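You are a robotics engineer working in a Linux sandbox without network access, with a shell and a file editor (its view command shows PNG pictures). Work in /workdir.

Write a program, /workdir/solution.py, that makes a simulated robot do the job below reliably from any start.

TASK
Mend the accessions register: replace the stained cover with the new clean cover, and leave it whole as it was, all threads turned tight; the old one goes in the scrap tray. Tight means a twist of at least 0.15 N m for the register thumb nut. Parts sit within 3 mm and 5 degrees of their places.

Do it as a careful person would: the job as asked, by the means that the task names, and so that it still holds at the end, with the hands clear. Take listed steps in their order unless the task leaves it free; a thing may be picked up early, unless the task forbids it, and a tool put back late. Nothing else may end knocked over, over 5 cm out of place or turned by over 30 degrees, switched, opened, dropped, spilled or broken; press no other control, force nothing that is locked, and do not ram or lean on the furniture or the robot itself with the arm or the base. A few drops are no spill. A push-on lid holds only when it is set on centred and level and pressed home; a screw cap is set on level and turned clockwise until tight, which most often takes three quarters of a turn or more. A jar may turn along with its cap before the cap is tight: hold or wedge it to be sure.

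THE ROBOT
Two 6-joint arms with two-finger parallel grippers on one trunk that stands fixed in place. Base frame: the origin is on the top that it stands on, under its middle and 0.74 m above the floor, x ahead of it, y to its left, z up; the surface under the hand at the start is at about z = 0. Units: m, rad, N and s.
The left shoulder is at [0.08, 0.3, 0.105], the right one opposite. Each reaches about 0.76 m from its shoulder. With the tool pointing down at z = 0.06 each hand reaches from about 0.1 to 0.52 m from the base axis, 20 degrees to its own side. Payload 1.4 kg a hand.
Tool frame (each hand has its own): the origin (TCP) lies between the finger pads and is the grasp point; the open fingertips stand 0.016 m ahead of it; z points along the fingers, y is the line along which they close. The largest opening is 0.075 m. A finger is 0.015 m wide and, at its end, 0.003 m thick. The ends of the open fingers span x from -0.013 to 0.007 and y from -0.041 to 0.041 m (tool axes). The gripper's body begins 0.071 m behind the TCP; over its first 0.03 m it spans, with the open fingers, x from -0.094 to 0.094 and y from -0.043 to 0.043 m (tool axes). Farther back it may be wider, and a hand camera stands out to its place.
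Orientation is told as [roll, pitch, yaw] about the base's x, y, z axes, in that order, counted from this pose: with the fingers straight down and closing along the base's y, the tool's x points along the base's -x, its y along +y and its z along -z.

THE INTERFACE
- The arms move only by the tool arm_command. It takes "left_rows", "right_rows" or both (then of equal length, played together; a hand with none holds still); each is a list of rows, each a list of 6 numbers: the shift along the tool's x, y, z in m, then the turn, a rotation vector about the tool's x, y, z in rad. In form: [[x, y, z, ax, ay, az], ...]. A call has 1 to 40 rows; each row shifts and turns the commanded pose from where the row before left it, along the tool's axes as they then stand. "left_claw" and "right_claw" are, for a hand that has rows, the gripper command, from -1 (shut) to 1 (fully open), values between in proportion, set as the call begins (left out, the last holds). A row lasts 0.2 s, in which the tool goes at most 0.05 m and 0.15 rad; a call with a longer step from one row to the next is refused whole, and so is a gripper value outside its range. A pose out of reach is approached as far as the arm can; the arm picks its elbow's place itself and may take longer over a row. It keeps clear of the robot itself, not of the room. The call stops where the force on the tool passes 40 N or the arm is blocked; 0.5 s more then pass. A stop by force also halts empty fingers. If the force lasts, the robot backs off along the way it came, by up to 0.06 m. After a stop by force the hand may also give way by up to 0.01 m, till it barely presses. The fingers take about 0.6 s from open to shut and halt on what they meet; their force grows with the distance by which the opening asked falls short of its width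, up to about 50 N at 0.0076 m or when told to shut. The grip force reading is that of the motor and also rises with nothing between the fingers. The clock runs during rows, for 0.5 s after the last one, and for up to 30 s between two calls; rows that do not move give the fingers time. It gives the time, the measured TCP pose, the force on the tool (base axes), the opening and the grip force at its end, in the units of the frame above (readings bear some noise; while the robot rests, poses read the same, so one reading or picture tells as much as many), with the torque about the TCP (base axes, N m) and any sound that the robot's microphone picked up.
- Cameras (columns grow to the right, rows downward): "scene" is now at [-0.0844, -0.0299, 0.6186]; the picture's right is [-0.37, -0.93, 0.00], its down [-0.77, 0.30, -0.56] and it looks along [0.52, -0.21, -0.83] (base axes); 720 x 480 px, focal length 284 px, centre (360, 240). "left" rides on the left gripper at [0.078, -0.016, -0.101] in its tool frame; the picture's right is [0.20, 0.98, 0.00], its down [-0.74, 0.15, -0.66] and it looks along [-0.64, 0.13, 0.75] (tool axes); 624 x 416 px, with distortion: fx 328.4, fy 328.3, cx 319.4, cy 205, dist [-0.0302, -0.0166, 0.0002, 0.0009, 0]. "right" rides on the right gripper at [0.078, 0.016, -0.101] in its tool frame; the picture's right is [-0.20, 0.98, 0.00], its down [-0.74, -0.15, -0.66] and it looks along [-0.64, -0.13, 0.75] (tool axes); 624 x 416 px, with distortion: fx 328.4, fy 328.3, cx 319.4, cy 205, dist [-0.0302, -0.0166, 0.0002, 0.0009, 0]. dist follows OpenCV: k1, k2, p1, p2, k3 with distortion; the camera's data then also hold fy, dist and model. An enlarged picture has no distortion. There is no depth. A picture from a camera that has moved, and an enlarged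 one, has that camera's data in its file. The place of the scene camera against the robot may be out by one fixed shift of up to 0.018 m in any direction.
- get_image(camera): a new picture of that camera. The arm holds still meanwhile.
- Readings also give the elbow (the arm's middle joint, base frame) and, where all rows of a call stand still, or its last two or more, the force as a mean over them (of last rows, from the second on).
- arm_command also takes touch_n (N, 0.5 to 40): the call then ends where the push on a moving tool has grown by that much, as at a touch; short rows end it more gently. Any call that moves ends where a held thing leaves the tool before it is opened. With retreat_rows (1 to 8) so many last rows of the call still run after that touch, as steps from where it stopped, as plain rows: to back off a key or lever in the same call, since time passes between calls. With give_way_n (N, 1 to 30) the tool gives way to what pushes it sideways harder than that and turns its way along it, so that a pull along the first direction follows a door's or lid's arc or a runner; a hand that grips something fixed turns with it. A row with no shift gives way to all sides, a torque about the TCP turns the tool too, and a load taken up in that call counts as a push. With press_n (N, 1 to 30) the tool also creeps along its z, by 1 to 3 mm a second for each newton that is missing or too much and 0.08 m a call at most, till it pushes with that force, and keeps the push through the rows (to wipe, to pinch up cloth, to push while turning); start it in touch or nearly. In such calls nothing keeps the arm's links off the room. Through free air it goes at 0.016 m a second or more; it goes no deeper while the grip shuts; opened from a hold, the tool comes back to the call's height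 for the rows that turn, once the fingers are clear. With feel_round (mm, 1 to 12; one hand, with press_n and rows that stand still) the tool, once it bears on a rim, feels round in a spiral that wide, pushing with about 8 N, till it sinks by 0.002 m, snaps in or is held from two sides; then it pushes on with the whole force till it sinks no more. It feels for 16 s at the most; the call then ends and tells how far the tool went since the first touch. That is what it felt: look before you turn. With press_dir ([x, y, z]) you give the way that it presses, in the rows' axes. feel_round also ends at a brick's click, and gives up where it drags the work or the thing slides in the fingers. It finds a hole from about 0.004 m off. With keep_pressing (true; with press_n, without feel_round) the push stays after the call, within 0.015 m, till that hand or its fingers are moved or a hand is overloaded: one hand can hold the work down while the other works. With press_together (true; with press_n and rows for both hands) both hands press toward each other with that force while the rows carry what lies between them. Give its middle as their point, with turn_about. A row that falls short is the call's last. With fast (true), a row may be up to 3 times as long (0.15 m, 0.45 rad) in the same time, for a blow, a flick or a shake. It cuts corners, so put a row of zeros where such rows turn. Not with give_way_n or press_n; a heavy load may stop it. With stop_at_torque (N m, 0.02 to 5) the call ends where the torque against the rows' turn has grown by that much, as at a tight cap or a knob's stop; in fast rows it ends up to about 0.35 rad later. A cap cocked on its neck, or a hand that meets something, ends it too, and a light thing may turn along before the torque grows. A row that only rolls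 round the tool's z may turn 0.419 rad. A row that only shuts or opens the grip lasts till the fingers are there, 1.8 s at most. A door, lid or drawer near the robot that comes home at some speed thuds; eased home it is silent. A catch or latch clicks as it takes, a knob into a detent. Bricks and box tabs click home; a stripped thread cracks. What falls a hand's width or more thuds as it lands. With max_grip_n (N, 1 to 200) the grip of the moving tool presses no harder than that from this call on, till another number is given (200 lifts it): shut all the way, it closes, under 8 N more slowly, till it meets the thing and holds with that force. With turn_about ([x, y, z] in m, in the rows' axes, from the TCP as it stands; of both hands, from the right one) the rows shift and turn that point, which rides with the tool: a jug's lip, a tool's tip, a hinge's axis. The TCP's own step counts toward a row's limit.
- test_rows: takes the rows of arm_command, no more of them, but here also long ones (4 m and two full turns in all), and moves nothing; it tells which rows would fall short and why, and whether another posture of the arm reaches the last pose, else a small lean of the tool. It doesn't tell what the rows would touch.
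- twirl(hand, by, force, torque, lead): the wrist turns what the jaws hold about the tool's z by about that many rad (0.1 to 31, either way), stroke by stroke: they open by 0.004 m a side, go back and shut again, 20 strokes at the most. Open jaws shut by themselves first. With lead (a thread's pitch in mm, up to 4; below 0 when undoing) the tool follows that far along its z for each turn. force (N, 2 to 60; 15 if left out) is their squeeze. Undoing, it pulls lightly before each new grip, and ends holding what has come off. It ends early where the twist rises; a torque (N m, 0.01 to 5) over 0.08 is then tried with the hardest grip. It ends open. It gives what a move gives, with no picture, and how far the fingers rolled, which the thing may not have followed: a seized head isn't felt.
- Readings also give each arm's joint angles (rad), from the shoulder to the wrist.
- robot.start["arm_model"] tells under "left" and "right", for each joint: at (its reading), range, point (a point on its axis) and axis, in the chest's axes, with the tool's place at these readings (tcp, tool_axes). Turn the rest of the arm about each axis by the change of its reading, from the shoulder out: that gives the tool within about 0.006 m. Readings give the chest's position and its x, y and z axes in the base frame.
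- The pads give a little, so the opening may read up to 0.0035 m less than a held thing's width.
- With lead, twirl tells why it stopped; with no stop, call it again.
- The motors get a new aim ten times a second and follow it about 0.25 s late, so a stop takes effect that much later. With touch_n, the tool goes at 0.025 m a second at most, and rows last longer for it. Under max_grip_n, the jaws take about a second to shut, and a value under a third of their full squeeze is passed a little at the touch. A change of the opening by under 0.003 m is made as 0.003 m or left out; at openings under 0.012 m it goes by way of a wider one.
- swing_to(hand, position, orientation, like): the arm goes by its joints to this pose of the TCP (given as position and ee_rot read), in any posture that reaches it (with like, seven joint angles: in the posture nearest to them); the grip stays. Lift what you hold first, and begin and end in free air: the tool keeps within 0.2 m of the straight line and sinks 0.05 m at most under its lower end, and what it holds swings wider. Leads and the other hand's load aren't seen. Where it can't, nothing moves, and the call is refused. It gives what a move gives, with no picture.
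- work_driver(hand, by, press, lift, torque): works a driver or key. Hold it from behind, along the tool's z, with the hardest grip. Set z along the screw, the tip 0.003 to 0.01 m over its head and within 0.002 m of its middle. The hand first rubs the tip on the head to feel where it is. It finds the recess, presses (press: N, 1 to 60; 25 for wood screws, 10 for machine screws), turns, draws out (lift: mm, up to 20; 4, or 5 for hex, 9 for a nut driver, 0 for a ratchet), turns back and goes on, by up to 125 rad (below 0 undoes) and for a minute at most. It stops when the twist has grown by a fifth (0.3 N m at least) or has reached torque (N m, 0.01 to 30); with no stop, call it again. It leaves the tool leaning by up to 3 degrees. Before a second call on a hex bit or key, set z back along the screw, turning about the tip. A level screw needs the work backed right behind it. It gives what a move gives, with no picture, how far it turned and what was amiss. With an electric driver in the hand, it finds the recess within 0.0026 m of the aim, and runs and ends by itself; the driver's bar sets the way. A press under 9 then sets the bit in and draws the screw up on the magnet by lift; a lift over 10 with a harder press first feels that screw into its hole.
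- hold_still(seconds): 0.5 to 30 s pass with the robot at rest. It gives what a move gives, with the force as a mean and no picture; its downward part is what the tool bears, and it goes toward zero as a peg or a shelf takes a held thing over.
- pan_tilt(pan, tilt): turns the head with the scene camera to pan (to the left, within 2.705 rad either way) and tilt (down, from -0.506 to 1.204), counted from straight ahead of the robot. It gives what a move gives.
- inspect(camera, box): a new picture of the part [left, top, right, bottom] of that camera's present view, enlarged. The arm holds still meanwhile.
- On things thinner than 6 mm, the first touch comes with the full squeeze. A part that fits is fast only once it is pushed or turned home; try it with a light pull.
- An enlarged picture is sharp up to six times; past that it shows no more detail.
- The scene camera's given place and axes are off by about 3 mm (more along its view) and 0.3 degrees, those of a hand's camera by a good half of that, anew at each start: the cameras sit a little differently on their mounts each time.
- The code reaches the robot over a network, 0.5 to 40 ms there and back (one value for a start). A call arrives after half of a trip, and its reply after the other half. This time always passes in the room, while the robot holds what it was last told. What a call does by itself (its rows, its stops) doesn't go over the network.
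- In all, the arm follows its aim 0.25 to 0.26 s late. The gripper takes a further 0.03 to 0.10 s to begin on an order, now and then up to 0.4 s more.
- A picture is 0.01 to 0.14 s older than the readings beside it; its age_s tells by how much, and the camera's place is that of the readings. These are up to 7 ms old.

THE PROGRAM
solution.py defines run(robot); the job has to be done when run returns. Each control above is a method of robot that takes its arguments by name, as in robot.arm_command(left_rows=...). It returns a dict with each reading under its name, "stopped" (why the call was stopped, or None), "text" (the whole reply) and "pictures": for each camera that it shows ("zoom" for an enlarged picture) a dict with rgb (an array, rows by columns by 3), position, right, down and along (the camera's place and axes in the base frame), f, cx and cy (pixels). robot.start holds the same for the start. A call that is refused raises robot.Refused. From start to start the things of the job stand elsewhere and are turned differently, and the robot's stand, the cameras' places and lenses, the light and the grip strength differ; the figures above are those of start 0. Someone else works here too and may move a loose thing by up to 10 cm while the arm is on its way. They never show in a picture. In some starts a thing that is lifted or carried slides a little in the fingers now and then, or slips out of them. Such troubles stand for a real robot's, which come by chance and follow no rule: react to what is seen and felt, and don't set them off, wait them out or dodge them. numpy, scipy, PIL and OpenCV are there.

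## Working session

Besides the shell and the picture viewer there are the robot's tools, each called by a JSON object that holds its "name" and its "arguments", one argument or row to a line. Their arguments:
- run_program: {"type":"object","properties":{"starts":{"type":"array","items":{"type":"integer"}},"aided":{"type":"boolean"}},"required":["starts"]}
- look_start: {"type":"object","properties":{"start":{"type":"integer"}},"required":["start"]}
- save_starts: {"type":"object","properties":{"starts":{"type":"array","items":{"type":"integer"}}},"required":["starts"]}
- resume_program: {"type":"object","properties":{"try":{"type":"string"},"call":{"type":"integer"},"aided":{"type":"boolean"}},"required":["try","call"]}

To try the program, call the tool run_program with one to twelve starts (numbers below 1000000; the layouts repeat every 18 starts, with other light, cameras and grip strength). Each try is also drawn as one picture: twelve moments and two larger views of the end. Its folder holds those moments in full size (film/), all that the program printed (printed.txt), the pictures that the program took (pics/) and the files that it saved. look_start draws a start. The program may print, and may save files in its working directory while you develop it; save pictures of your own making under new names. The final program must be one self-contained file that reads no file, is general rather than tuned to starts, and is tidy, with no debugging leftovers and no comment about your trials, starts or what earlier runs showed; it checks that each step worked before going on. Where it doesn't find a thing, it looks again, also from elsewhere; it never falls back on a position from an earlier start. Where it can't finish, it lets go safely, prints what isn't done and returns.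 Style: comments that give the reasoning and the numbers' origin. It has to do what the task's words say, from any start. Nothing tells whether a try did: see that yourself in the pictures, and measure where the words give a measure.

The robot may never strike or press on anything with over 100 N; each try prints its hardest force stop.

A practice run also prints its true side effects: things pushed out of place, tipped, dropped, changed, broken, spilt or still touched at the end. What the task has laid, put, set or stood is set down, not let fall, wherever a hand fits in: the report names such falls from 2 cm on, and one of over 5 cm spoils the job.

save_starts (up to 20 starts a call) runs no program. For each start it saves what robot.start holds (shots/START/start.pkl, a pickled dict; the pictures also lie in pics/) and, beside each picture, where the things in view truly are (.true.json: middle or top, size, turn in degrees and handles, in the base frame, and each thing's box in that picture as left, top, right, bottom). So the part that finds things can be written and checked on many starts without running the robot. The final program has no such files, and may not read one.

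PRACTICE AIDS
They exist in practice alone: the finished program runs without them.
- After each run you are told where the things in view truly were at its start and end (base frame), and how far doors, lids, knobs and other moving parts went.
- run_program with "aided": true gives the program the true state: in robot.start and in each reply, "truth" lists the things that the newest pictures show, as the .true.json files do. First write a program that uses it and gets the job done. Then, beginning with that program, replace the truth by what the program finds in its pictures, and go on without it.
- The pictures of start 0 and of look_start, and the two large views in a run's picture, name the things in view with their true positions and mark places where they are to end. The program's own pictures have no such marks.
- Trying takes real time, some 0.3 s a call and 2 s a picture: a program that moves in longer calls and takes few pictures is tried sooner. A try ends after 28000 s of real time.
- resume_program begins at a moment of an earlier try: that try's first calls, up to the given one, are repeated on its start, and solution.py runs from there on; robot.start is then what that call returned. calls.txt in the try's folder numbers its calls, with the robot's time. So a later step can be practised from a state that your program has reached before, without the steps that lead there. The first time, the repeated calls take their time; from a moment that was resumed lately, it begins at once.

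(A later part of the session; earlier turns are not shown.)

{"name": "run_program", "arguments": {
  "starts": [2],
  "aided": true
}}

```text
start 2: the program ran to its end; ended at 21 s after 21 calls; force stops 0; side effects: none; picture: runs/003_start2/film.png
truly, at the start (base frame, m): accessions register middle [0.347, 0.01, 0.023], turned -85.0 degrees; clean cover middle [0.299, 0.289, 0.007], turned 69.0 degrees; register thumb nut middle [0.297, 0.097, 0.042], turned -85.0 degrees; register thumb nut middle [0.38, 0.105, 0.042], turned -85.0 degrees; stained cover middle [0.347, 0.01, 0.029], turned -85.0 degrees; scrap tray top [0.34, -0.28, 0.004], turned -90.0 degrees; scrap tray middle [0.34, -0.28, 0.012], turned -90.0 degrees; register leaflet middle [0.604, 0.128, 0.133], turned -91.0 degrees
truly, at the end (base frame, m): accessions register middle [0.347, 0.01, 0.023], turned -85.0 degrees; clean cover middle [0.299, 0.289, 0.007], turned 69.0 degrees; register thumb nut middle [0.297, 0.097, 0.042], turned -85.0 degrees; register thumb nut middle [0.38, 0.105, 0.042], turned -85.0 degrees; stained cover middle [0.347, 0.01, 0.029], turned -85.0 degrees; scrap tray top [0.34, -0.28, 0.004], turned -90.0 degrees; scrap tray middle [0.34, -0.28, 0.012], turned -90.0 degrees; register leaflet middle [0.604, 0.128, 0.133], turned -91.0 degrees
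 [0.457, 0.208, 0.0, 1.869, 1.091, 1.562, -0.738]
left_elbow: [0.127, 0.267, 0.3631]
right_position: [0.398, -0.2933, 0.1216]
right_ee_rot: [0.014, 0.017, -0.005]
right_wrist_force: [-0.2, 0.2, 0.3]
right_mean force: [0.19, -0.1, 0.23]
right_moment: [-0.02, 0.01, 0.02]
right_width: 0.0749
right_gripper_force: 0.0
right_joint angles: [0.01, 0.45, 0.0, 1.288, 1.422, 1.557, 0.016]
right_elbow: [0.1951, -0.2989, 0.3429]
chest position: [-0.0001, -0.0, 0.1047]
chest axes: [[1.0, 0.0, 0.0], [0.0, 1.0, 0.0], [0.0, 0.0, 1.0]]
head pan, tilt: [0.035, 0.991]
time: 20.5
left_position: [0.3226, 0.202, 0.0576]
left_ee_rot: [-0.025, 0.014, -1.196]
left_wrist_force: [4.1, -0.7, 0.1]
left_moment: [0.04, 0.06, 0.05]
left_width: 0.0749
left_gripper_force: 0.0
left_joint angles: [0.457, 0.208, 0.0, 1.869, 1.091, 1.562, -0.738]
left_elbow: [0.127, 0.267, 0.3631]
right_position: [0.398, -0.2933, 0.1216]
right_ee_rot: [0.014, 0.017, -0.005]
right_wrist_force: [-0.7, -0.5, 0.1]
right_moment: [-0.02, 0.03, -0.02]
right_width: 0.0749
right_gripper_force: 0.0
right_joint angles: [0.01, 0.45, 0.0, 1.288, 1.422, 1.557, 0.016]
right_elbow: [0.1951, -0.2989, 0.3429]
chest position: [-0.0001, -0.0, 0.1047]
chest axes: [[1.0, 0.0, 0.0], [0.0, 1.0, 0.0], [0.0, 0.0, 1.0]]
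head pan, tilt: [0.0, 1.0]
[]
{'stopped': None, 'text': 'every row is in reach', 'every row is in reach': '', 'truth': [{'name': 'accessions register', 'centre': [0.347, 0.01, 0.023], 'size': [0.21, 0.15, 0.045], 'yaw': -85.0, 'tilt': 0, 'foot_top_z': [0.0, 0.045]}, {'name': 'clean cover', 'centre': [0.299, 0.289, 0.007], 'size': [0.21, 0.15, 0.014], 'yaw': 69.0, 'tilt': 0, 'foot_top_z': [0.0, 0.014]}, {'name': 'register thumb nut', 'centre': [0.297, 0.097, 0.042], 'size': [0.025, 0.025, 0.013], 'yaw': -85.0, 'tilt': 0, 'foot_top_z': [0.036, 0.049]}, {'name': 'register thumb nut', 'centre': [0.38, 0.105, 0.042], 'size': [0.025, 0.025, 0.013], 'yaw': -85.0, 'tilt': 0, 'foot_top_z': [0.036, 0.049]}, {'name': 'stained cover', 'centre': [0.347, 0.01, 0.029], 'size': [0.21, 0.15, 0.014], 'yaw': -85.0, 'tilt': 0, 'foot_top_z': [0.022, 0.036]}, {'name': 'scrap tray', 'top': [0.34, -0.28, 0.004], 'size': [0.244, 0.194], 'yaw': -90.0}, {'name': 'scrap tray', 'centre': [0.34, -0.28, 0.012], 'size': [0.25, 0.2, 0.024], 'yaw': -90.0, 'tilt': 0, 'foot_top_z': [0.0, 0.024]}, {'name': 'register leaflet', 'centre': [0.604, 0.128, 0.133], 'size': [0.42, 0.193, 0.265], 'yaw': -91.0, 'tilt': 0, 'foot_top_z': [0.0, 0.265]}], 'pictures': {}}
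```

```bash
cd /workdir/runs/003_start2 && ls -R . | head -80; cat calls.txt; grep -v -e '^right_' -e '^chest' -e '^head' -e elbow printed.txt | cut -c1-400 | head -150
```

```text
.:
calls.txt
film
film.png
pics
printed.txt
solution.py

./film:
00_0s.png
01_0s.png
02_7s.png
03_7s.png
04_7s.png
05_12s.png
06_12s.png
07_18s.png
08_18s.png
09_18s.png
10_21s.png
11_21s.png

./pics:
000_left.json
000_left.png
000_right.json
000_right.png
000_scene.json
000_scene.png
001_zoom.json
001_zoom.png
002_zoom.json
002_zoom.png
003_zoom.json
003_zoom.png
004_zoom.json
004_zoom.png
005_zoom.json
005_zoom.png
007_left.json
007_left.png
008_zoom.json
008_zoom.png
010_zoom.json
010_zoom.png
014_zoom.json
014_zoom.png
017_zoom.json
017_zoom.png
021_zoom.json
021_zoom.png
1 0.0 s inspect
2 0.1 s inspect
3 0.1 s inspect
4 0.1 s inspect
5 0.1 s inspect
6 1.9 s arm_command
7 1.9 s get_image
8 1.9 s inspect
9 2.9 s arm_command
10 2.9 s inspect
11 3.6 s arm_command
12 6.7 s arm_command
13 6.7 s inspect
14 12.3 s arm_command
15 12.3 s inspect
16 15.4 s arm_command
17 17.9 s arm_command
18 17.9 s inspect
19 19.5 s hold_still
20 20.5 s pan_tilt
21 20.5 s test_rows
[{'name': 'accessions register', 'centre': [0.347, 0.01, 0.023], 'size': [0.21, 0.15, 0.045], 'yaw': -85.0, 'tilt': 0, 'foot_top_z': [0.0, 0.045]}, {'name': 'clean cover', 'centre': [0.299, 0.289, 0.007], 'size': [0.21, 0.15, 0.014], 'yaw': 69.0, 'tilt': 0, 'foot_top_z': [0.0, 0.014]}, {'name': 'register thumb nut', 'centre': [0.297, 0.097, 0.042], 'size': [0.025, 0.025, 0.013], 'yaw': -85.0, 'til
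6.00 times; it has an f, cx and cy of its own
{'position': array([-0.0801,  0.0028,  0.6173]), 'right': array([ 0.0348, -0.9994,  0.    ]), 'down': array([-0.8367, -0.0291, -0.547 ]), 'along': array([ 0.5466,  0.019 , -0.8372]), 'f': 2138.0, 'cx': 360.0, 'cy': 240.0, 'age_s': 0.021, 'rgb': (480, 720, 3)}
6.00 times; it has an f, cx and cy of its own
{'position': array([-0.0801,  0.0028,  0.6173]), 'right': array([ 0.0348, -0.9994,  0.    ]), 'down': array([-0.8367, -0.0291, -0.547 ]), 'along': array([ 0.5466,  0.019 , -0.8372]), 'f': 2138.0, 'cx': 1260.0, 'cy': 240.0, 'age_s': 0.041, 'rgb': (480, 720, 3)}
3.43 times; it has an f, cx and cy of its own
{'position': array([-0.0801,  0.0028,  0.6173]), 'right': array([ 0.0348, -0.9994,  0.    ]), 'down': array([-0.8367, -0.0291, -0.547 ]), 'along': array([ 0.5466,  0.019 , -0.8372]), 'f': 1221.7, 'cx': 497.1, 'cy': 720.0, 'age_s': 0.048, 'rgb': (480, 720, 3)}
7.20 times; it has an f, cx and cy of its own
{'position': array([-0.0801,  0.0028,  0.6173]), 'right': array([ 0.0348, -0.9994,  0.    ]), 'down': array([-0.8367, -0.0291, -0.547 ]), 'along': array([ 0.5466,  0.019 , -0.8372]), 'f': 2565.5, 'cx': 1152.0, 'cy': 2.4, 'age_s': 0.034, 'rgb': (480, 720, 3)}
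12.00 times; it has an f, cx and cy of its own
{'position': array([-0.0801,  0.0028,  0.6173]), 'right': array([ 0.0348, -0.9994,  0.    ]), 'down': array([-0.8367, -0.0291, -0.547 ]), 'along': array([ 0.5466,  0.019 , -0.8372]), 'f': 4275.9, 'cx': 840.0, 'cy': 600.0, 'age_s': 0.031, 'rgb': (480, 720, 3)}
cmd [0.34, 0.1, 0.13] [0, 0, 0]
time: 1.9
left_position: [0.3385, 0.1008, 0.1317]
left_ee_rot: [-0.028, -0.007, -0.028]
left_wrist_force: [-3.7, 3.5, -2.8]
left_moment: [0.01, -0.08, -0.09]
left_width: 0.0749
left_gripper_force: 0.2
left_joint angles: [0.548, 0.405, 0.0, 1.309, 1.408, 1.55, 0.52]
left joints allow a turn about the tool's z of: [2.793, -1.396]
2.37 times; it has an f, cx and cy of its own
cmd [0.34, 0.1, 0.09] [0, 0, 0]
time: 2.9
left_position: [0.3354, 0.1016, 0.1002]
left_ee_rot: [-0.014, 0.007, -0.008]
left_wrist_force: [-0.3, -0.9, 1.6]
left_moment: [-0.06, 0.07, -0.06]
left_width: 0.0749
left_gripper_force: 0.0
left_joint angles: [0.55, 0.405, 0.0, 1.436, 1.3, 1.555, 0.541]
left joints allow a turn about the tool's z of: [2.793, -1.396]
2.37 times; it has an f, cx and cy of its own
cmd [0.34, 0.1, 0.09] [0, 0, 0]
time: 3.6
left_position: [0.3393, 0.0992, 0.0995]
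left_ee_rot: [-0.023, -0.009, -0.009]
left_wrist_force: [0.1, -0.1, 2.2]
left_mean force: [0.53, -0.11, 1.54]
left_moment: [0.0, 0.09, -0.05]
left_width: 0.0749
left_gripper_force: 0.0
left_joint angles: [0.55, 0.405, 0.0, 1.436, 1.281, 1.555, 0.541]
left joints allow a turn about the tool's z of: [2.793, -1.396]
cmd [0.34, 0.1, 0.09] [0, 0, -1.57]
time: 6.7
left_position: [0.3382, 0.1009, 0.0846]
left_ee_rot: [-0.03, 0.01, -1.522]
left_wrist_force: [4.0, -3.1, 1.1]
left_moment: [-0.01, 0.07, 0.05]
left_width: 0.0749
left_gripper_force: 0.0
left_joint angles: [0.709, 0.417, 0.0, 1.484, 1.271, 1.557, -0.813]
left joints allow a turn about the tool's z of: [1.222, -2.967]
1.83 times; it has an f, cx and cy of its own
cmd [0.34, 0.1, 0.09] [0, 0, 1.57]
time: 12.3
left_position: [0.3381, 0.0992, 0.0863]
left_ee_rot: [0.031, -0.002, 1.513]
left_wrist_force: [3.5, -1.8, 1.6]
left_moment: [-0.02, 0.05, -0.01]
left_width: 0.0749
left_gripper_force: 0.1
left_joint angles: [0.504, 0.225, 0.0, 1.728, 1.218, 1.56, 2.016]
left joints allow a turn about the tool's z of: [4.189, 0.0]
1.83 times; it has an f, cx and cy of its own
cmd [0.32, 0.2, 0.09] [0, 0, 0]
time: 15.4
left_position: [0.3213, 0.1969, 0.0869]
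left_ee_rot: [0.0, 0.03, 0.015]
left_wrist_force: [4.4, -1.6, 1.1]
left_moment: [-0.04, 0.01, 0.02]
left_width: 0.0749
left_gripper_force: 0.0
left_joint angles: [0.318, 0.225, 0.0, 1.731, 1.213, 1.562, 0.333]
left joints allow a turn about the tool's z of: [2.443, -1.745]
cmd [0.32, 0.2, 0.06] [0, 0, -1.2]
time: 17.9
left_position: [0.3213, 0.2019, 0.0573]
left_ee_rot: [-0.026, 0.018, -1.173]
left_wrist_force: [4.1, -1.6, 0.7]
left_moment: [0.02, 0.08, 0.07]
left_width: 0.0749
left_gripper_force: 0.1
left_joint angles: [0.457, 0.211, 0.0, 1.868, 1.094, 1.562, -0.716]
left joints allow a turn about the tool's z of: [1.222, -2.967]
1.83 times; it has an f, cx and cy of its own
time: 19.5
left_position: [0.3226, 0.202, 0.0576]
left_ee_rot: [-0.025, 0.014, -1.196]
left_wrist_force: [3.9, -0.9, -0.1]
left_mean force: [4.62, -1.37, 0.64]
left_moment: [-0.02, 0.06, 0.04]
left_width: 0.0749
left_gripper_force: 0.0
left_joint angles: [0.457, 0.208, 0.0, 1.869, 1.091, 1.562, -0.738]
time: 20.5
left_position: [0.3226, 0.202, 0.0576]
left_ee_rot: [-0.025, 0.014, -1.196]
left_wrist_force: [4.1, -0.7, 0.1]
left_moment: [0.04, 0.06, 0.05]
left_width: 0.0749
left_gripper_force: 0.0
left_joint angles: [0.457, 0.208, 0.0, 1.869, 1.091, 1.562, -0.738]
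[]
{'stopped': None, 'text': 'every row is in reach', 'every row is in reach': '', 'truth': [{'name': 'accessions register', 'centre': [0.347, 0.01, 0.023], 'size': [0.21, 0.15, 0.045], 'yaw': -85.0, 'tilt': 0, 'foot_top_z': [0.0, 0.045]}, {'name': 'clean cover', 'centre': [0.299, 0.289, 0.007], 'size': [0.21, 0.15, 0.014], 'yaw': 69.0, 'tilt': 0, 'foot_top_z': [0.0, 0.014]}, {'name': 'register thumb
```

View /workdir/runs/003_start2/film.png

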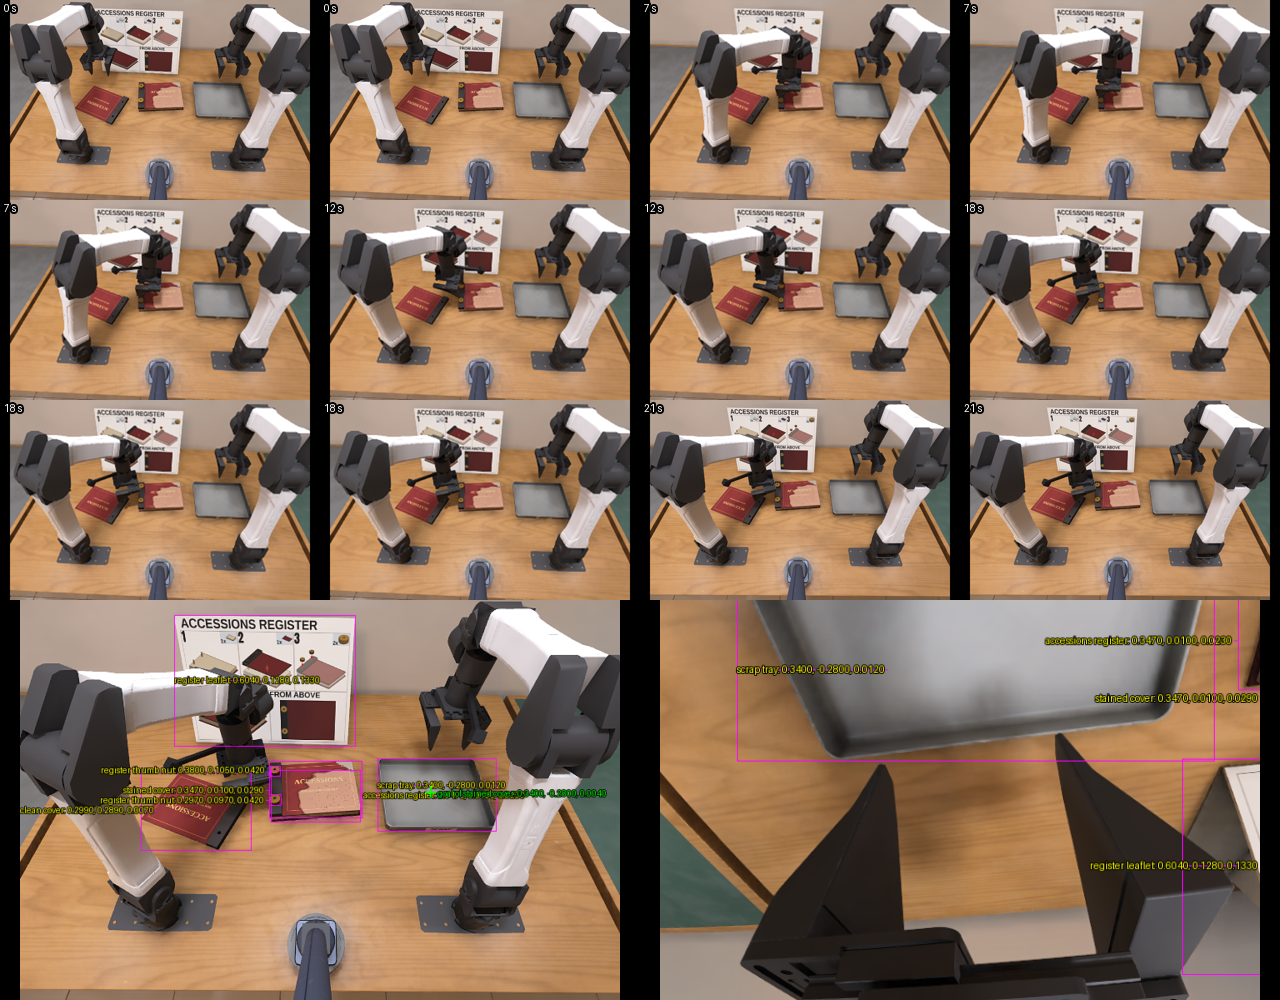

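```bash
cd /workdir && cat > mont.py <<'EOF'
import sys
from PIL import Image, ImageDraw
out=sys.argv[1]; cols=int(sys.argv[2]); fs=sys.argv[3:]
sc=1.0
if fs[0].startswith('x'): sc=float(fs[0][1:]); fs=fs[1:]
ims=[Image.open(f).convert('RGB') for f in fs]
ims=[i.resize((int(i.width*sc),int(i.height*sc)),Image.LANCZOS) for i in ims]
w=max(i.width for i in ims);h=max(i.height for i in ims)
W=Image.new('RGB',(w*cols,h*((len(ims)+cols-1)//cols)))
d=ImageDraw.Draw(W)
for k,i in enumerate(ims):
    W.paste(i,((k%cols)*w,(k//cols)*h)); d.text(((k%cols)*w+3,(k//cols)*h+3),fs[k].split('/')[-1],fill=(0,255,0))
W.save(out)
EOF
P=runs/003_start2/pics; python3 mont.py tmp/a.png 2 $P/001_zoom.png $P/003_zoom.png $P/004_zoom.png $P/005_zoom.png;  python3 mont.py tmp/b.png 2 $P/007_left.png $P/008_zoom.png $P/010_zoom.png $P/014_zoom.png $P/017_zoom.png $P/021_zoom.png
```

```text
(no output)
```

View /workdir/tmp/a.png

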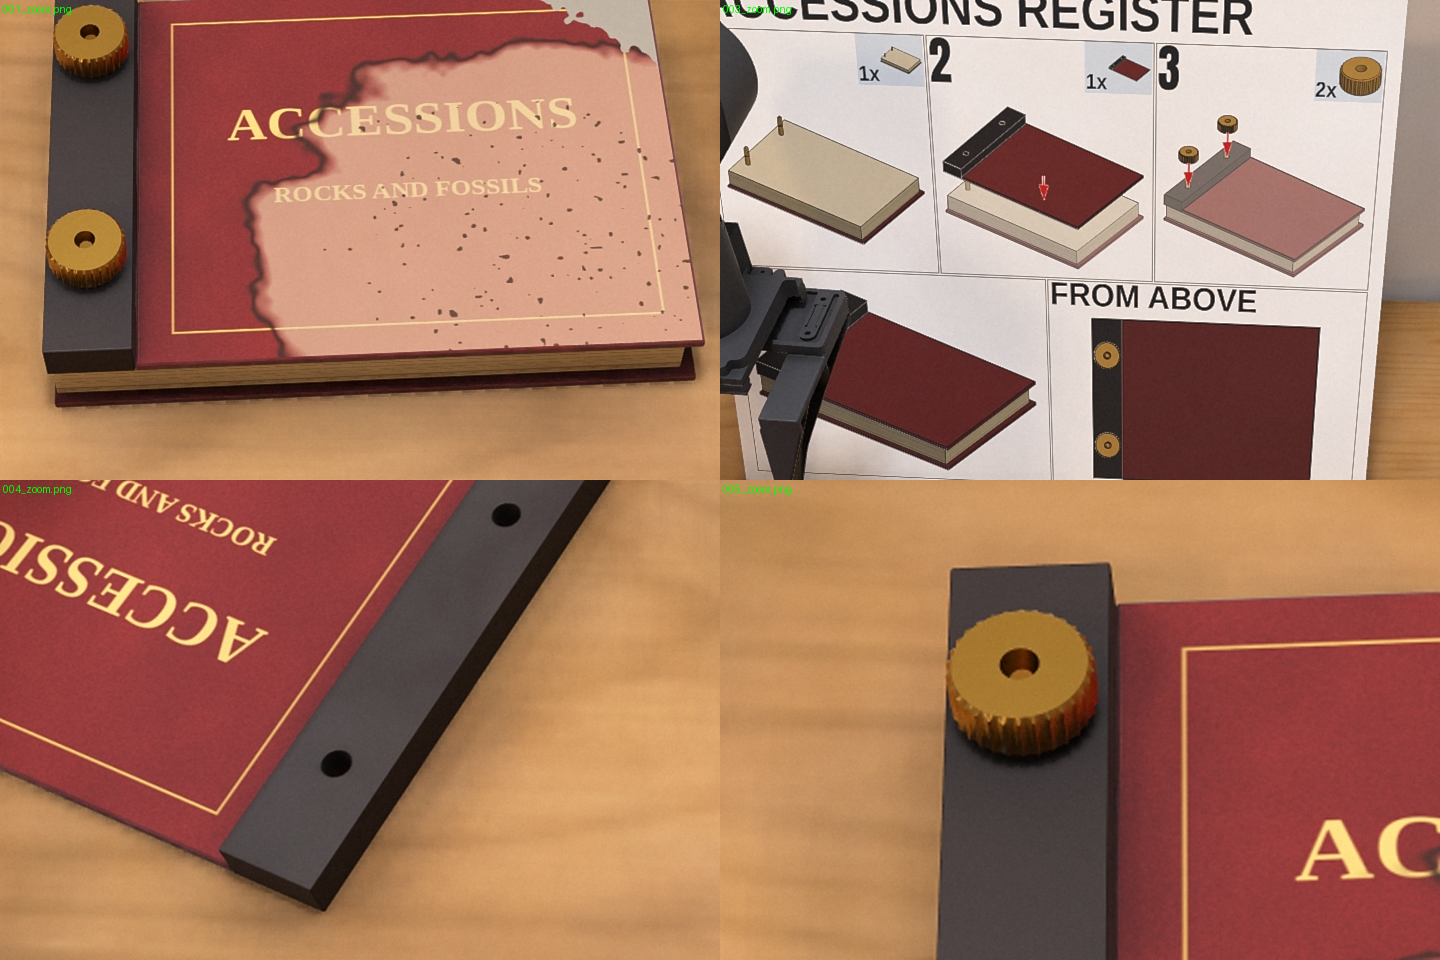

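View /workdir/tmp/b.png

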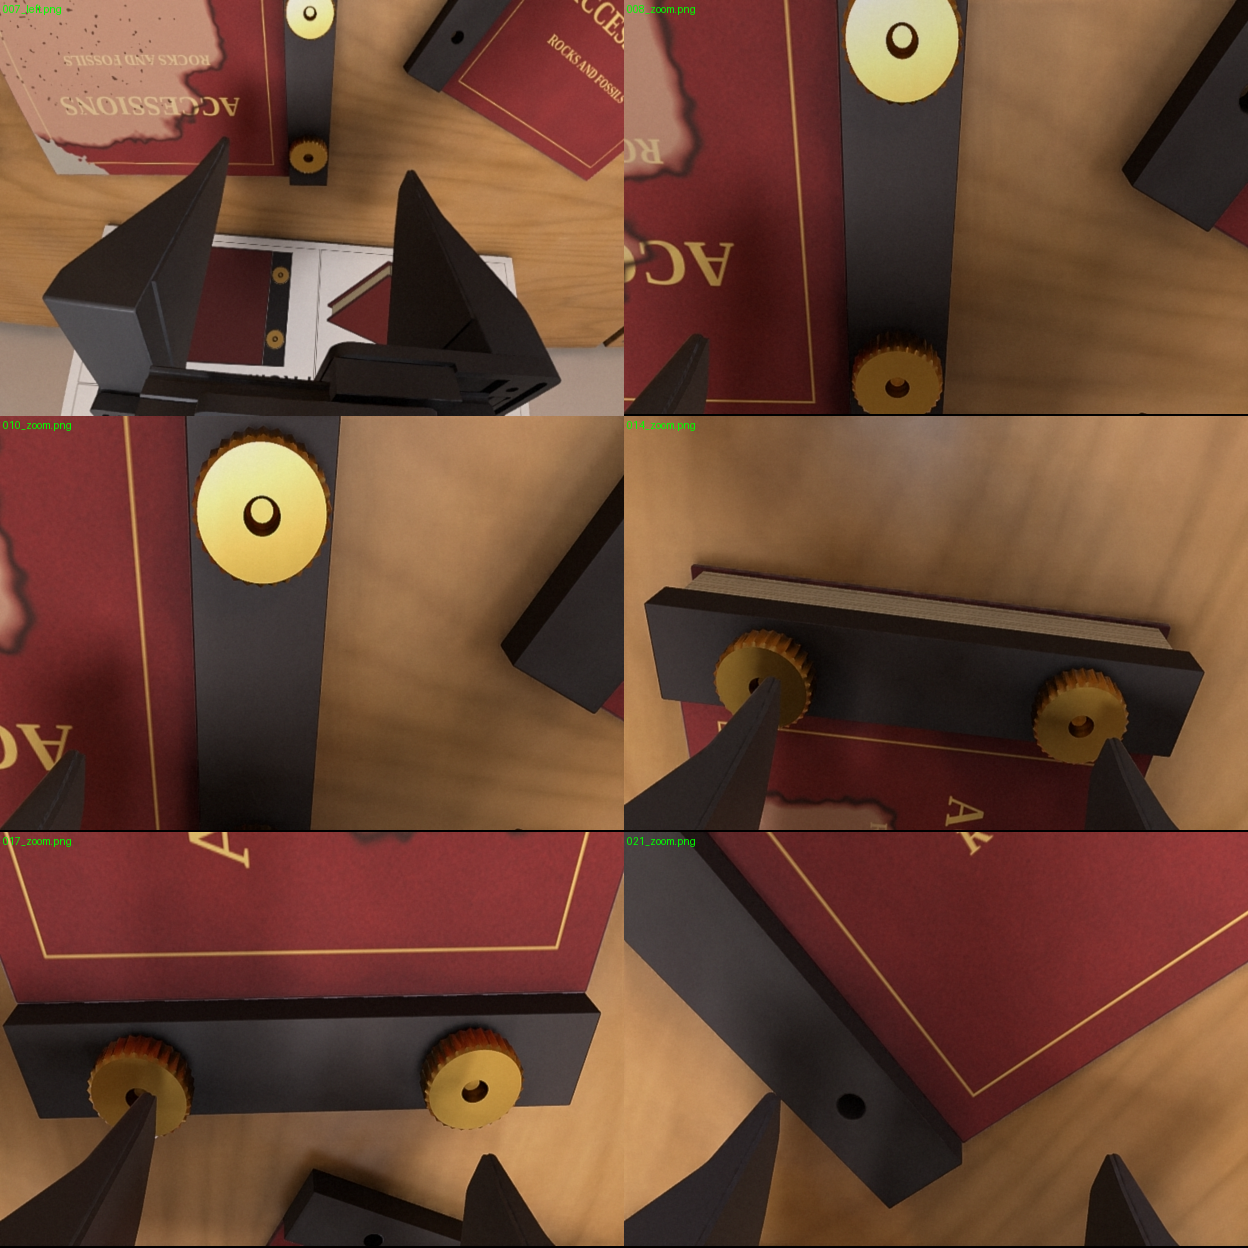

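```bash
cd /workdir && mkdir -p dev && cat > dev/base0.py <<'EOF'
import numpy as np, pickle, cv2
from scipy.spatial.transform import Rotation as Rot
D=np.diag([-1.,1,-1])
def rpyR(rpy): return Rot.from_euler('xyz',rpy).as_matrix()@D
def pose(r,h):
    return np.array(r[h+'_position']), rpyR(r[h+'_ee_rot'])
def rows_to(p0,R0,p1,R1,step=0.04,ang=0.13,n=1):
    rv=Rot.from_matrix(R0.T@R1).as_rotvec()
    n=int(max(n,np.ceil(np.linalg.norm(p1-p0)/step),np.ceil(np.linalg.norm(rv)/ang)))
    rows=[];R=R0
    for i in range(n):
        rows.append(list(R.T@(p1-p0)/n)+list(rv/n)); R=R@Rot.from_rotvec(rv/n).as_matrix()
    return [[float(x) for x in r] for r in rows]
class Kin:
    def __init__(s,m):
        k=[0,1,3,4,5,6]
        s.k=k; s.at=np.array(m['at'])[k]; s.pt=np.array(m['point'])[k]+[0,0,.105]; s.ax=np.array(m['axis'])[k]
        s.ax/=np.linalg.norm(s.ax,axis=1)[:,None]
        s.tcp=np.array(m['tcp'])+[0,0,.105]; u,_,v=np.linalg.svd(np.array(m['tool_axes']).T); s.R=u@v
    def fk(s,q):
        R=np.eye(3);t=np.zeros(3);P=[];A=[]
        for i in range(6):
            P.append(R@s.pt[i]+t);A.append(R@s.ax[i])
            r=Rot.from_rotvec(s.ax[i]*(q[i]-s.at[i])).as_matrix()
            t=t+R@(s.pt[i]-r@s.pt[i]);R=R@r
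        p=R@s.tcp+t
        J=np.array([np.r_[np.cross(a,p-o),a] for o,a in zip(P,A)]).T
        return p,R@s.R,J
    def ik(s,p,R,q):
        q=np.array(q,float)
        for _ in range(30):
            a,B,J=s.fk(q); e=np.r_[p-a,Rot.from_matrix(R@B.T).as_rotvec()]
            d=np.linalg.solve(J,e); q+=d*min(1,.5/max(abs(d).max(),1e-9))
            if abs(d).max()<1e-8: break
        return q
class Rec:
    def __init__(s,robot): s.robot=robot; s.log=[]; s.start=robot.start; s.note={}
    def __getattr__(s,name):
        def f(**kw):
            r=getattr(s.robot,name)(**kw)
            s.log.append(dict(name=name,kw=kw,r=r,note=dict(s.note)))
            return r
        return f
    def save(s): pickle.dump(dict(start=s.start,log=s.log),open('log.pkl','wb'))
EOF
cat > dev/e1.py <<'EOF'
def run(robot):
    rb=Rec(robot); r=robot.start
    p,R=pose(r,'left')
    def go(p1,rpy,still=3,tag=''):
        nonlocal p,R,r
        R1=rpyR(rpy); p1=np.array(p1,float)
        rb.note=dict(p=p1,R=R1,tag=tag)
        r=rb.arm_command(left_rows=rows_to(p,R,p1,R1)+[[0]*6]*still)
        p,R=p1,R1
    for box in ([290,180,430,280],[150,195,300,305]): rb.inspect(camera='scene',box=box)
    c=np.array([0.36,0.12,0.10])
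    go(c,[0,0,0])
    for ax in range(6):
        for k in [1,2,3,4,5,4,3,2,1,0,-1,-2,-3,-4,-5,-4,-3,-2,-1,0]:
            d=np.zeros(6); d[ax]=k*(0.004 if ax<3 else 0.015)
            go(c+d[:3],d[3:],tag=f'ax{ax}')
    for t in range(4): rb.hold_still(seconds=2)
    for y in (-1.8,-1.2,-.6,0,.6,1.2,.6,0,-.6,-1.2):
        go([0.34,0.08,0.13],[0,0,y],tag='yaw'); rb.get_image(camera='left')
    for y in (-1.8,-.9,0,.9,1.8):
        go([0.30,0.29,0.12],[0,0,y],tag='yaw2'); rb.get_image(camera='left')
    for x in (.34,.38,.42):
      for z in (0.09,0.16):
        go([x,0.29,z],[0,0,0],tag='xz'); rb.get_image(camera='left')
    rb.save()
EOF
cat dev/base0.py dev/e1.py > solution.py
```

```text
(no output)
```

{"name": "run_program", "arguments": {
  "starts": [2]
}}

```text
start 2: the program ran to its end; ended at 218 s after 169 calls; force stops 0; side effects: none; picture: runs/004_start2/film.png
truly, at the start (base frame, m): accessions register middle [0.347, 0.01, 0.023], turned -85.0 degrees; clean cover middle [0.299, 0.289, 0.007], turned 69.0 degrees; register thumb nut middle [0.297, 0.097, 0.042], turned -85.0 degrees; register thumb nut middle [0.38, 0.105, 0.042], turned -85.0 degrees; stained cover middle [0.347, 0.01, 0.029], turned -85.0 degrees; scrap tray top [0.34, -0.28, 0.004], turned -90.0 degrees; scrap tray middle [0.34, -0.28, 0.012], turned -90.0 degrees; register leaflet middle [0.604, 0.128, 0.133], turned -91.0 degrees
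truly, at the end (base frame, m): accessions register middle [0.347, 0.01, 0.023], turned -85.0 degrees; clean cover middle [0.299, 0.289, 0.007], turned 69.0 degrees; register thumb nut middle [0.297, 0.097, 0.042], turned -85.0 degrees; register thumb nut middle [0.38, 0.105, 0.042], turned -85.0 degrees; stained cover middle [0.347, 0.01, 0.029], turned -85.0 degrees; scrap tray top [0.34, -0.28, 0.004], turned -90.0 degrees; scrap tray middle [0.34, -0.28, 0.012], turned -90.0 degrees; register leaflet middle [0.604, 0.128, 0.133], turned -91.0 degrees
```

```bash
cd /workdir && ls runs/004_start2 && cat > dev/a1.py <<'EOF'
import sys; sys.path.insert(0,'dev')
from base0 import *
np.set_printoptions(precision=4,suppress=True,linewidth=200)
L=pickle.load(open('runs/004_start2/log.pkl','rb'))
K=Kin(L['start']['arm_model']['left'])
for e in L['log']:
    r=e['r']
    if 'left_joint angles' not in r or e['name'] not in('arm_command','hold_still'): continue
    q=np.array(r['left_joint angles'])[K.k]; p,R=pose(r,'left'); a,B,J=K.fk(q)
    n=e['note']; qc=K.ik(n['p'],n['R'],q); qm=K.ik(p,R,q)
    F=np.r_[r.get('left_mean force',r['left_wrist_force']),r['left_moment']]
    tau=J.T@F
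    print(n['tag'],'fkerr',np.round((a-p)*1e3,1),'perr',np.round((p-n['p'])*1e3,1),'q',np.round(qm*1e3).astype(int),'dq',np.round((qc-qm)*1e3).astype(int),'tau',np.round(tau,2))
EOF
python3 dev/a1.py > tmp/a1.txt; sed -n '1,62p' tmp/a1.txt | cut -d' ' -f1- | sed 's/fkerr \[[^]]*\]//' ; head -3 tmp/a1.txt; tail -3 tmp/a1.txt
```

```text
calls.txt
film
film.png
log.pkl
pics
printed.txt
solution.py
  perr [-7.3  2.8  3.7] q [ 477  431 1386 1333 1552  468] dq [  5  23 -22 -10  19  14] tau [ 0.23  0.7   1.6   1.08 -0.08 -0.16]
ax0  perr [-6.6  1.3  3.5] q [ 475  445 1366 1333 1553  468] dq [  2  25 -24  -3  18   9] tau [ 0.26  0.71  1.89  1.34 -0.05 -0.14]
ax0  perr [-5.6 -1.   3.4] q [ 474  462 1341 1334 1553  470] dq [ -2  24 -22   3  18   3] tau [ 0.19  0.74  1.85  1.3  -0.01 -0.15]
ax0  perr [-5.  -3.1  3.1] q [ 474  476 1320 1334 1553  469] dq [ -6  24 -24  11  18  -1] tau [ 0.29  0.77  1.93  1.38 -0.06 -0.07]
ax0  perr [-4.  -3.5  2.6] q [ 468  493 1296 1338 1552  467] dq [ -5  23 -24  15  19  -3] tau [ 0.22  0.65  1.82  1.36 -0.06 -0.1 ]
ax0  perr [-3.9 -4.   2.4] q [ 465  510 1272 1346 1552  467] dq [ -5  22 -24  16  19  -7] tau [ 0.62  0.77  1.91  1.37 -0.18 -0.05]
ax0  perr [ 0.3 -4.3  2.6] q [ 465  509 1272 1345 1553  467] dq [-2  7  1  8 18 -4] tau [ 0.16  0.02  0.19  0.19 -0.14  0.02]
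ax0  perr [ 1.9 -3.7  0.5] q [ 467  509 1282 1344 1554  467] dq [ 1 -8 14  1 17  1] tau [-0.01 -0.58 -1.12 -0.73 -0.12  0.08]
ax0  perr [ 2.  -2.7 -2.7] q [ 470  507 1299 1344 1555  468] dq [  3 -22  20  -7  16   5] tau [-0.1  -0.51 -1.37 -1.01 -0.1   0.08]
ax0  perr [-0.1 -0.4 -6.4] q [ 472  503 1325 1345 1555  469] dq [  5 -33  17 -15  16   9] tau [-0.21 -0.55 -1.71 -1.28 -0.04  0.07]
ax0  perr [ 1.1  0.7 -5.2] q [ 473  488 1342 1341 1555  469] dq [  9 -33  21 -18  16  13] tau [-0.28 -0.51 -1.81 -1.38 -0.01  0.09]
ax0  perr [ 1.4  1.2 -5.8] q [ 476  473 1367 1331 1555  474] dq [ 11 -33  18 -15  16  13] tau [-0.42 -0.44 -1.68 -1.29  0.05  0.07]
ax0  perr [ 0.5  1.3 -5.2] q [ 482  455 1391 1325 1556  478] dq [ 10 -29  16 -16  15  14] tau [-0.38 -0.51 -1.67 -1.25  0.09  0.05]
ax0  perr [ 1.3  1.5 -4.7] q [ 485  442 1407 1322 1555  483] dq [ 12 -31  20 -18  15  14] tau [-0.37 -0.43 -1.66 -1.26  0.07  0.07]
ax0  perr [ 1.7  0.9 -5. ] q [ 491  430 1426 1315 1554  488] dq [ 11 -33  21 -17  16  14] tau [-0.26 -0.41 -1.63 -1.2  -0.01  0.04]
ax0  perr [ 1.  1. -5.] q [ 497  414 1449 1308 1555  495] dq [ 10 -31  17 -16  16  13] tau [-0.38 -0.42 -1.61 -1.18  0.06  0.04]
ax0  perr [-3.   1.2 -5.3] q [ 496  415 1449 1309 1554  494] dq [  6 -18  -2 -11  17   8] tau [-0.18  0.15 -0.28 -0.36  0.    0.02]
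ax0  perr [-6.8  1.6 -5.3] q [ 494  415 1449 1308 1554  494] dq [  2  -4 -22  -5  17   3] tau [ 0.12  0.51  0.79  0.36 -0.02 -0.06]
ax0  perr [-5.7  0.2 -1.6] q [ 492  416 1430 1307 1556  494] dq [  0  10 -24   2  15  -2] tau [ 0.12  0.68  1.47  0.91  0.01 -0.06]
ax0  perr [-5.  -1.4  2.2] q [ 489  418 1409 1308 1554  491] dq [ -2  23 -24   8  17  -4] tau [ 0.31  0.69  1.73  1.15 -0.13 -0.04]
ax0  perr [-4.1 -4.   2.2] q [ 489  436 1382 1312 1555  492] dq [ -7  19 -19  11  15  -9] tau [ 0.39  0.68  1.87  1.32 -0.13 -0.06]
ax1  perr [-2.1 -4.9  2.3] q [ 480  435 1383 1311 1556  484] dq [ -7  12  -8   9  14 -11] tau [ 0.29  0.33  0.93  0.66 -0.16  0.02]
ax1  perr [-0.4 -5.5  2.3] q [ 470  435 1383 1311 1556  474] dq [ -6   5   3   5  15 -11] tau [ 0.22 -0.05  0.28  0.27 -0.14  0.03]
ax1  perr [ 1.1 -6.3  2.4] q [ 460  434 1384 1310 1554  464] dq [ -6  -1  12   3  17 -10] tau [ 0.18 -0.17 -0.42 -0.3  -0.18  0.08]
ax1  perr [ 1.8 -6.4  1.2] q [ 451  434 1389 1309 1556  454] dq [ -6  -9  17   0  14 -10] tau [ 0.14 -0.49 -1.01 -0.63 -0.21  0.18]
ax1  perr [ 1.7 -6.1 -0.3] q [ 441  434 1396 1311 1556  445] dq [ -6 -16  21  -4  15 -10] tau [ 0.12 -0.52 -1.24 -0.83 -0.16  0.14]
ax1  perr [ 1.4 -2.6 -0.4] q [ 443  434 1396 1310 1556  445] dq [ 2 -9 10 -1 15  0] tau [-0.05 -0.33 -0.65 -0.4  -0.08  0.05]
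ax1  perr [ 0.3  0.1 -0.5] q [ 447  434 1398 1311 1555  445] dq [ 7 -1 -1  2 16  9] tau [-0.09  0.06  0.05  0.01  0.01  0.01]
ax1  perr [-0.1  2.7 -0.7] q [ 451  435 1397 1310 1555  449] dq [ 13   5 -11   6  16  15] tau [-0.13  0.33  0.72  0.48  0.11 -0.09]
ax1  perr [-1.8  3.8 -0.6] q [ 460  433 1398 1310 1555  460] dq [ 13  14 -24  10  16  13] tau [-0.14  0.64  1.5   0.96  0.14 -0.14]
ax1  perr [-1.3  2.8  1.8] q [ 471  434 1386 1311 1555  468] dq [ 11  20 -22  12  16  14] tau [-0.1   0.55  1.66  1.21  0.12 -0.18]
ax1  perr [-1.1  2.2  1.9] q [ 481  440 1377 1311 1554  478] dq [ 10  22 -25  16  16  13] tau [-0.02  0.65  1.78  1.27  0.12 -0.2 ]
ax1  perr [-0.9  3.   2.5] q [ 488  450 1361 1320 1555  486] dq [ 12  21 -20  11  15  14] tau [-0.13  0.79  1.9   1.3   0.11 -0.17]
ax1  perr [-0.7  2.5  3.2] q [ 497  459 1345 1325 1554  496] dq [ 12  20 -17   9  17  14] tau [-0.09  0.71  1.89  1.33  0.13 -0.24]
ax1  perr [-0.5  3.   2.4] q [ 506  467 1335 1327 1556  504] dq [ 12  20 -20  12  15  14] tau [-0.05  0.7   1.84  1.32  0.09 -0.19]
ax1  perr [-0.2  2.7  3.4] q [ 514  477 1318 1334 1554  511] dq [ 12  19 -15   9  17  15] tau [ 0.02  0.67  1.88  1.39  0.1  -0.24]
ax1  perr [ 0.3 -0.9  3.5] q [ 513  476 1318 1333 1555  511] dq [ 5 12 -3  6 16  7] tau [ 0.07  0.18  0.92  0.76  0.02 -0.12]
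ax1  perr [ 1.2 -3.7  3.5] q [ 509  476 1317 1333 1555  509] dq [ 0  3 11  1 16  0] tau [ 0.03 -0.13 -0.06  0.   -0.06 -0.  ]
ax1  perr [ 1.3 -7.1  3.3] q [ 508  475 1320 1332 1555  510] dq [-7 -4 20 -1 16 -9] tau [ 0.16 -0.54 -1.03 -0.67 -0.23  0.14]
ax1  perr [ 0.8 -6.4  0.8] q [ 497  475 1332 1331 1554  500] dq [ -6 -12  20  -5  16  -9] tau [ 0.14 -0.57 -1.19 -0.77 -0.21  0.13]
ax1  perr [ 0.  -5.7 -1.4] q [ 488  474 1344 1332 1556  493] dq [ -6 -19  20  -9  15 -11] tau [ 0.01 -0.54 -1.35 -0.91 -0.17  0.16]
ax2  perr [-0.5 -5.4 -5.3] q [ 488  474 1343 1335 1555  492] dq [ -6 -19   4   4  16 -10] tau [ 0.24  0.06 -0.53 -0.61 -0.17  0.14]
ax2  perr [-2.3 -4.2 -9. ] q [ 487  473 1346 1341 1554  490] dq [ -5 -18 -14  13  17  -8] tau [ 0.21  0.42  0.13 -0.24 -0.14  0.08]
ax2  perr [-3.6 -3.6 -9.8] q [ 488  474 1332 1361 1556  492] dq [ -6 -19 -17  10  15 -10] tau [ 0.3   0.73  0.8   0.2  -0.11  0.01]
ax2  perr [ -3.6  -3.7 -10.7] q [ 488  475 1319 1374 1556  492] dq [ -6 -18 -21  13  15 -10] tau [ 0.17  0.83  0.85  0.2  -0.07  0.  ]
ax2  perr [-3.5 -3.4 -9.8] q [ 487  475 1299 1393 1556  491] dq [ -5 -18 -19  10  15  -9] tau [ 0.12  0.62  0.71  0.2  -0.07  0.02]
ax2  perr [-3.  -3.7 -6. ] q [ 487  475 1300 1390 1555  491] dq [ -5 -18  -2  -3  16  -9] tau [ 0.25  0.13 -0.21 -0.32 -0.2   0.1 ]
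ax2  perr [-2.5 -4.3 -2.2] q [ 489  475 1299 1388 1556  491] dq [ -6 -20  16 -17  14  -9] tau [ 0.02 -0.28 -0.97 -0.72 -0.16  0.11]
ax2  perr [-1.9 -4.7 -2. ] q [ 488  475 1314 1370 1555  491] dq [ -6 -20  17 -15  15  -9] tau [ 0.1  -0.55 -1.5  -1.08 -0.22  0.17]
ax2  perr [-1.7 -4.8 -1.8] q [ 488  476 1328 1355 1555  491] dq [ -6 -21  20 -16  15  -9] tau [ 0.14 -0.38 -1.27 -0.95 -0.25  0.17]
ax2  perr [-1.7 -4.7 -2.2] q [ 488  476 1346 1338 1555  491] dq [ -6 -21  18 -15  15  -9] tau [ 0.12 -0.45 -1.41 -1.03 -0.22  0.16]
ax2  perr [-2.8 -4.5 -2.8] q [ 489  475 1366 1322 1555  493] dq [ -6 -20  13 -14  16 -10] tau [ 0.11 -0.41 -1.28 -0.91 -0.19  0.17]
ax2  perr [-2.4 -4.5 -2.4] q [ 488  476 1379 1307 1555  491] dq [ -6 -20  15 -15  16  -9] tau [ 0.13 -0.53 -1.48 -1.06 -0.23  0.16]
ax2  perr [-2.1 -4.6 -1.2] q [ 488  476 1390 1294 1555  491] dq [ -6 -19  19 -18  15  -9] tau [ 0.16 -0.46 -1.33 -0.93 -0.21  0.17]
ax2  perr [-1.7 -4.8 -1.2] q [ 488  476 1405 1276 1555  491] dq [ -6 -18  18 -15  16  -9] tau [ 0.26 -0.55 -1.42 -0.93 -0.25  0.15]
ax2  perr [-2.  -4.8 -0.9] q [ 488  476 1420 1261 1555  491] dq [ -6 -17  18 -16  16  -9] tau [ 0.21 -0.46 -1.28 -0.89 -0.26  0.18]
ax2  perr [-2.5 -4.5 -4.6] q [ 489  475 1420 1264 1556  493] dq [ -7 -18   4  -3  15 -10] tau [ 0.15  0.02 -0.48 -0.5  -0.12  0.14]
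ax2  perr [-2.7 -4.3 -8.3] q [ 488  476 1418 1267 1555  492] dq [ -6 -19  -9  10  16 -10] tau [ 0.15  0.51  0.32 -0.12 -0.05 -0.01]
ax2  perr [ -3.9  -3.7 -10.3] q [ 489  474 1413 1278 1556  491] dq [ -6 -19 -18  14  15  -9] tau [ 0.26  0.77  0.97  0.34 -0.1   0.01]
ax2  perr [ -4.2  -3.4 -10.9] q [ 488  474 1400 1294 1554  491] dq [ -5 -19 -21  14  16  -9] tau [ 0.31  0.76  0.8   0.16 -0.15  0.02]
ax2  perr [ -3.9  -3.6 -11.2] q [ 488  473 1387 1306 1555  492] dq [ -6 -18 -23  17  15 -10] tau [ 0.18  0.81  0.79  0.11 -0.1   0.04]
ax3  perr [-2.8 -1.5 -7.9] q [ 488  475 1370 1323 1570  492] dq [  0 -13 -17  10  14  -4] tau [ 0.16  0.83  1.13  0.5  -0.03 -0.05]
 fkerr [ 0.3 -0.3 -0.1] perr [-7.3  2.8  3.7] q [ 477  431 1386 1333 1552  468] dq [  5  23 -22 -10  19  14] tau [ 0.23  0.7   1.6   1.08 -0.08 -0.16]
ax0 fkerr [ 0.2  0.  -0.4] perr [-6.6  1.3  3.5] q [ 475  445 1366 1333 1553  468] dq [  2  25 -24  -3  18   9] tau [ 0.26  0.71  1.89  1.34 -0.05 -0.14]
ax0 fkerr [ 0.4 -0.3 -0.3] perr [-5.6 -1.   3.4] q [ 474  462 1341 1334 1553  470] dq [ -2  24 -22   3  18   3] tau [ 0.19  0.74  1.85  1.3  -0.01 -0.15]
xz fkerr [-0.1 -0.3  0.4] perr [-1.7  2.8  1.4] q [  23  357 1255 1518 1582   44] dq [  5  18 -18  11 -12 -16] tau [-0.16  0.29  1.28  1.    0.09  0.  ]
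xz fkerr [-0.2 -0.2 -0.3] perr [-0.6  1.9  9.2] q [  23  506 1289 1333 1581   40] dq [  2  17  13 -16 -11 -15] tau [-0.09 -0.55 -0.47 -0.05  0.1   0.03]
xz fkerr [ 0.1  0.  -0.1] perr [  2.6   1.7 -15. ] q [  23  517 1085 1501 1580   39] dq [   2   54 -139  124   -9  -14] tau [-0.03  0.39  1.35  1.13 -0.03  0.07]
```

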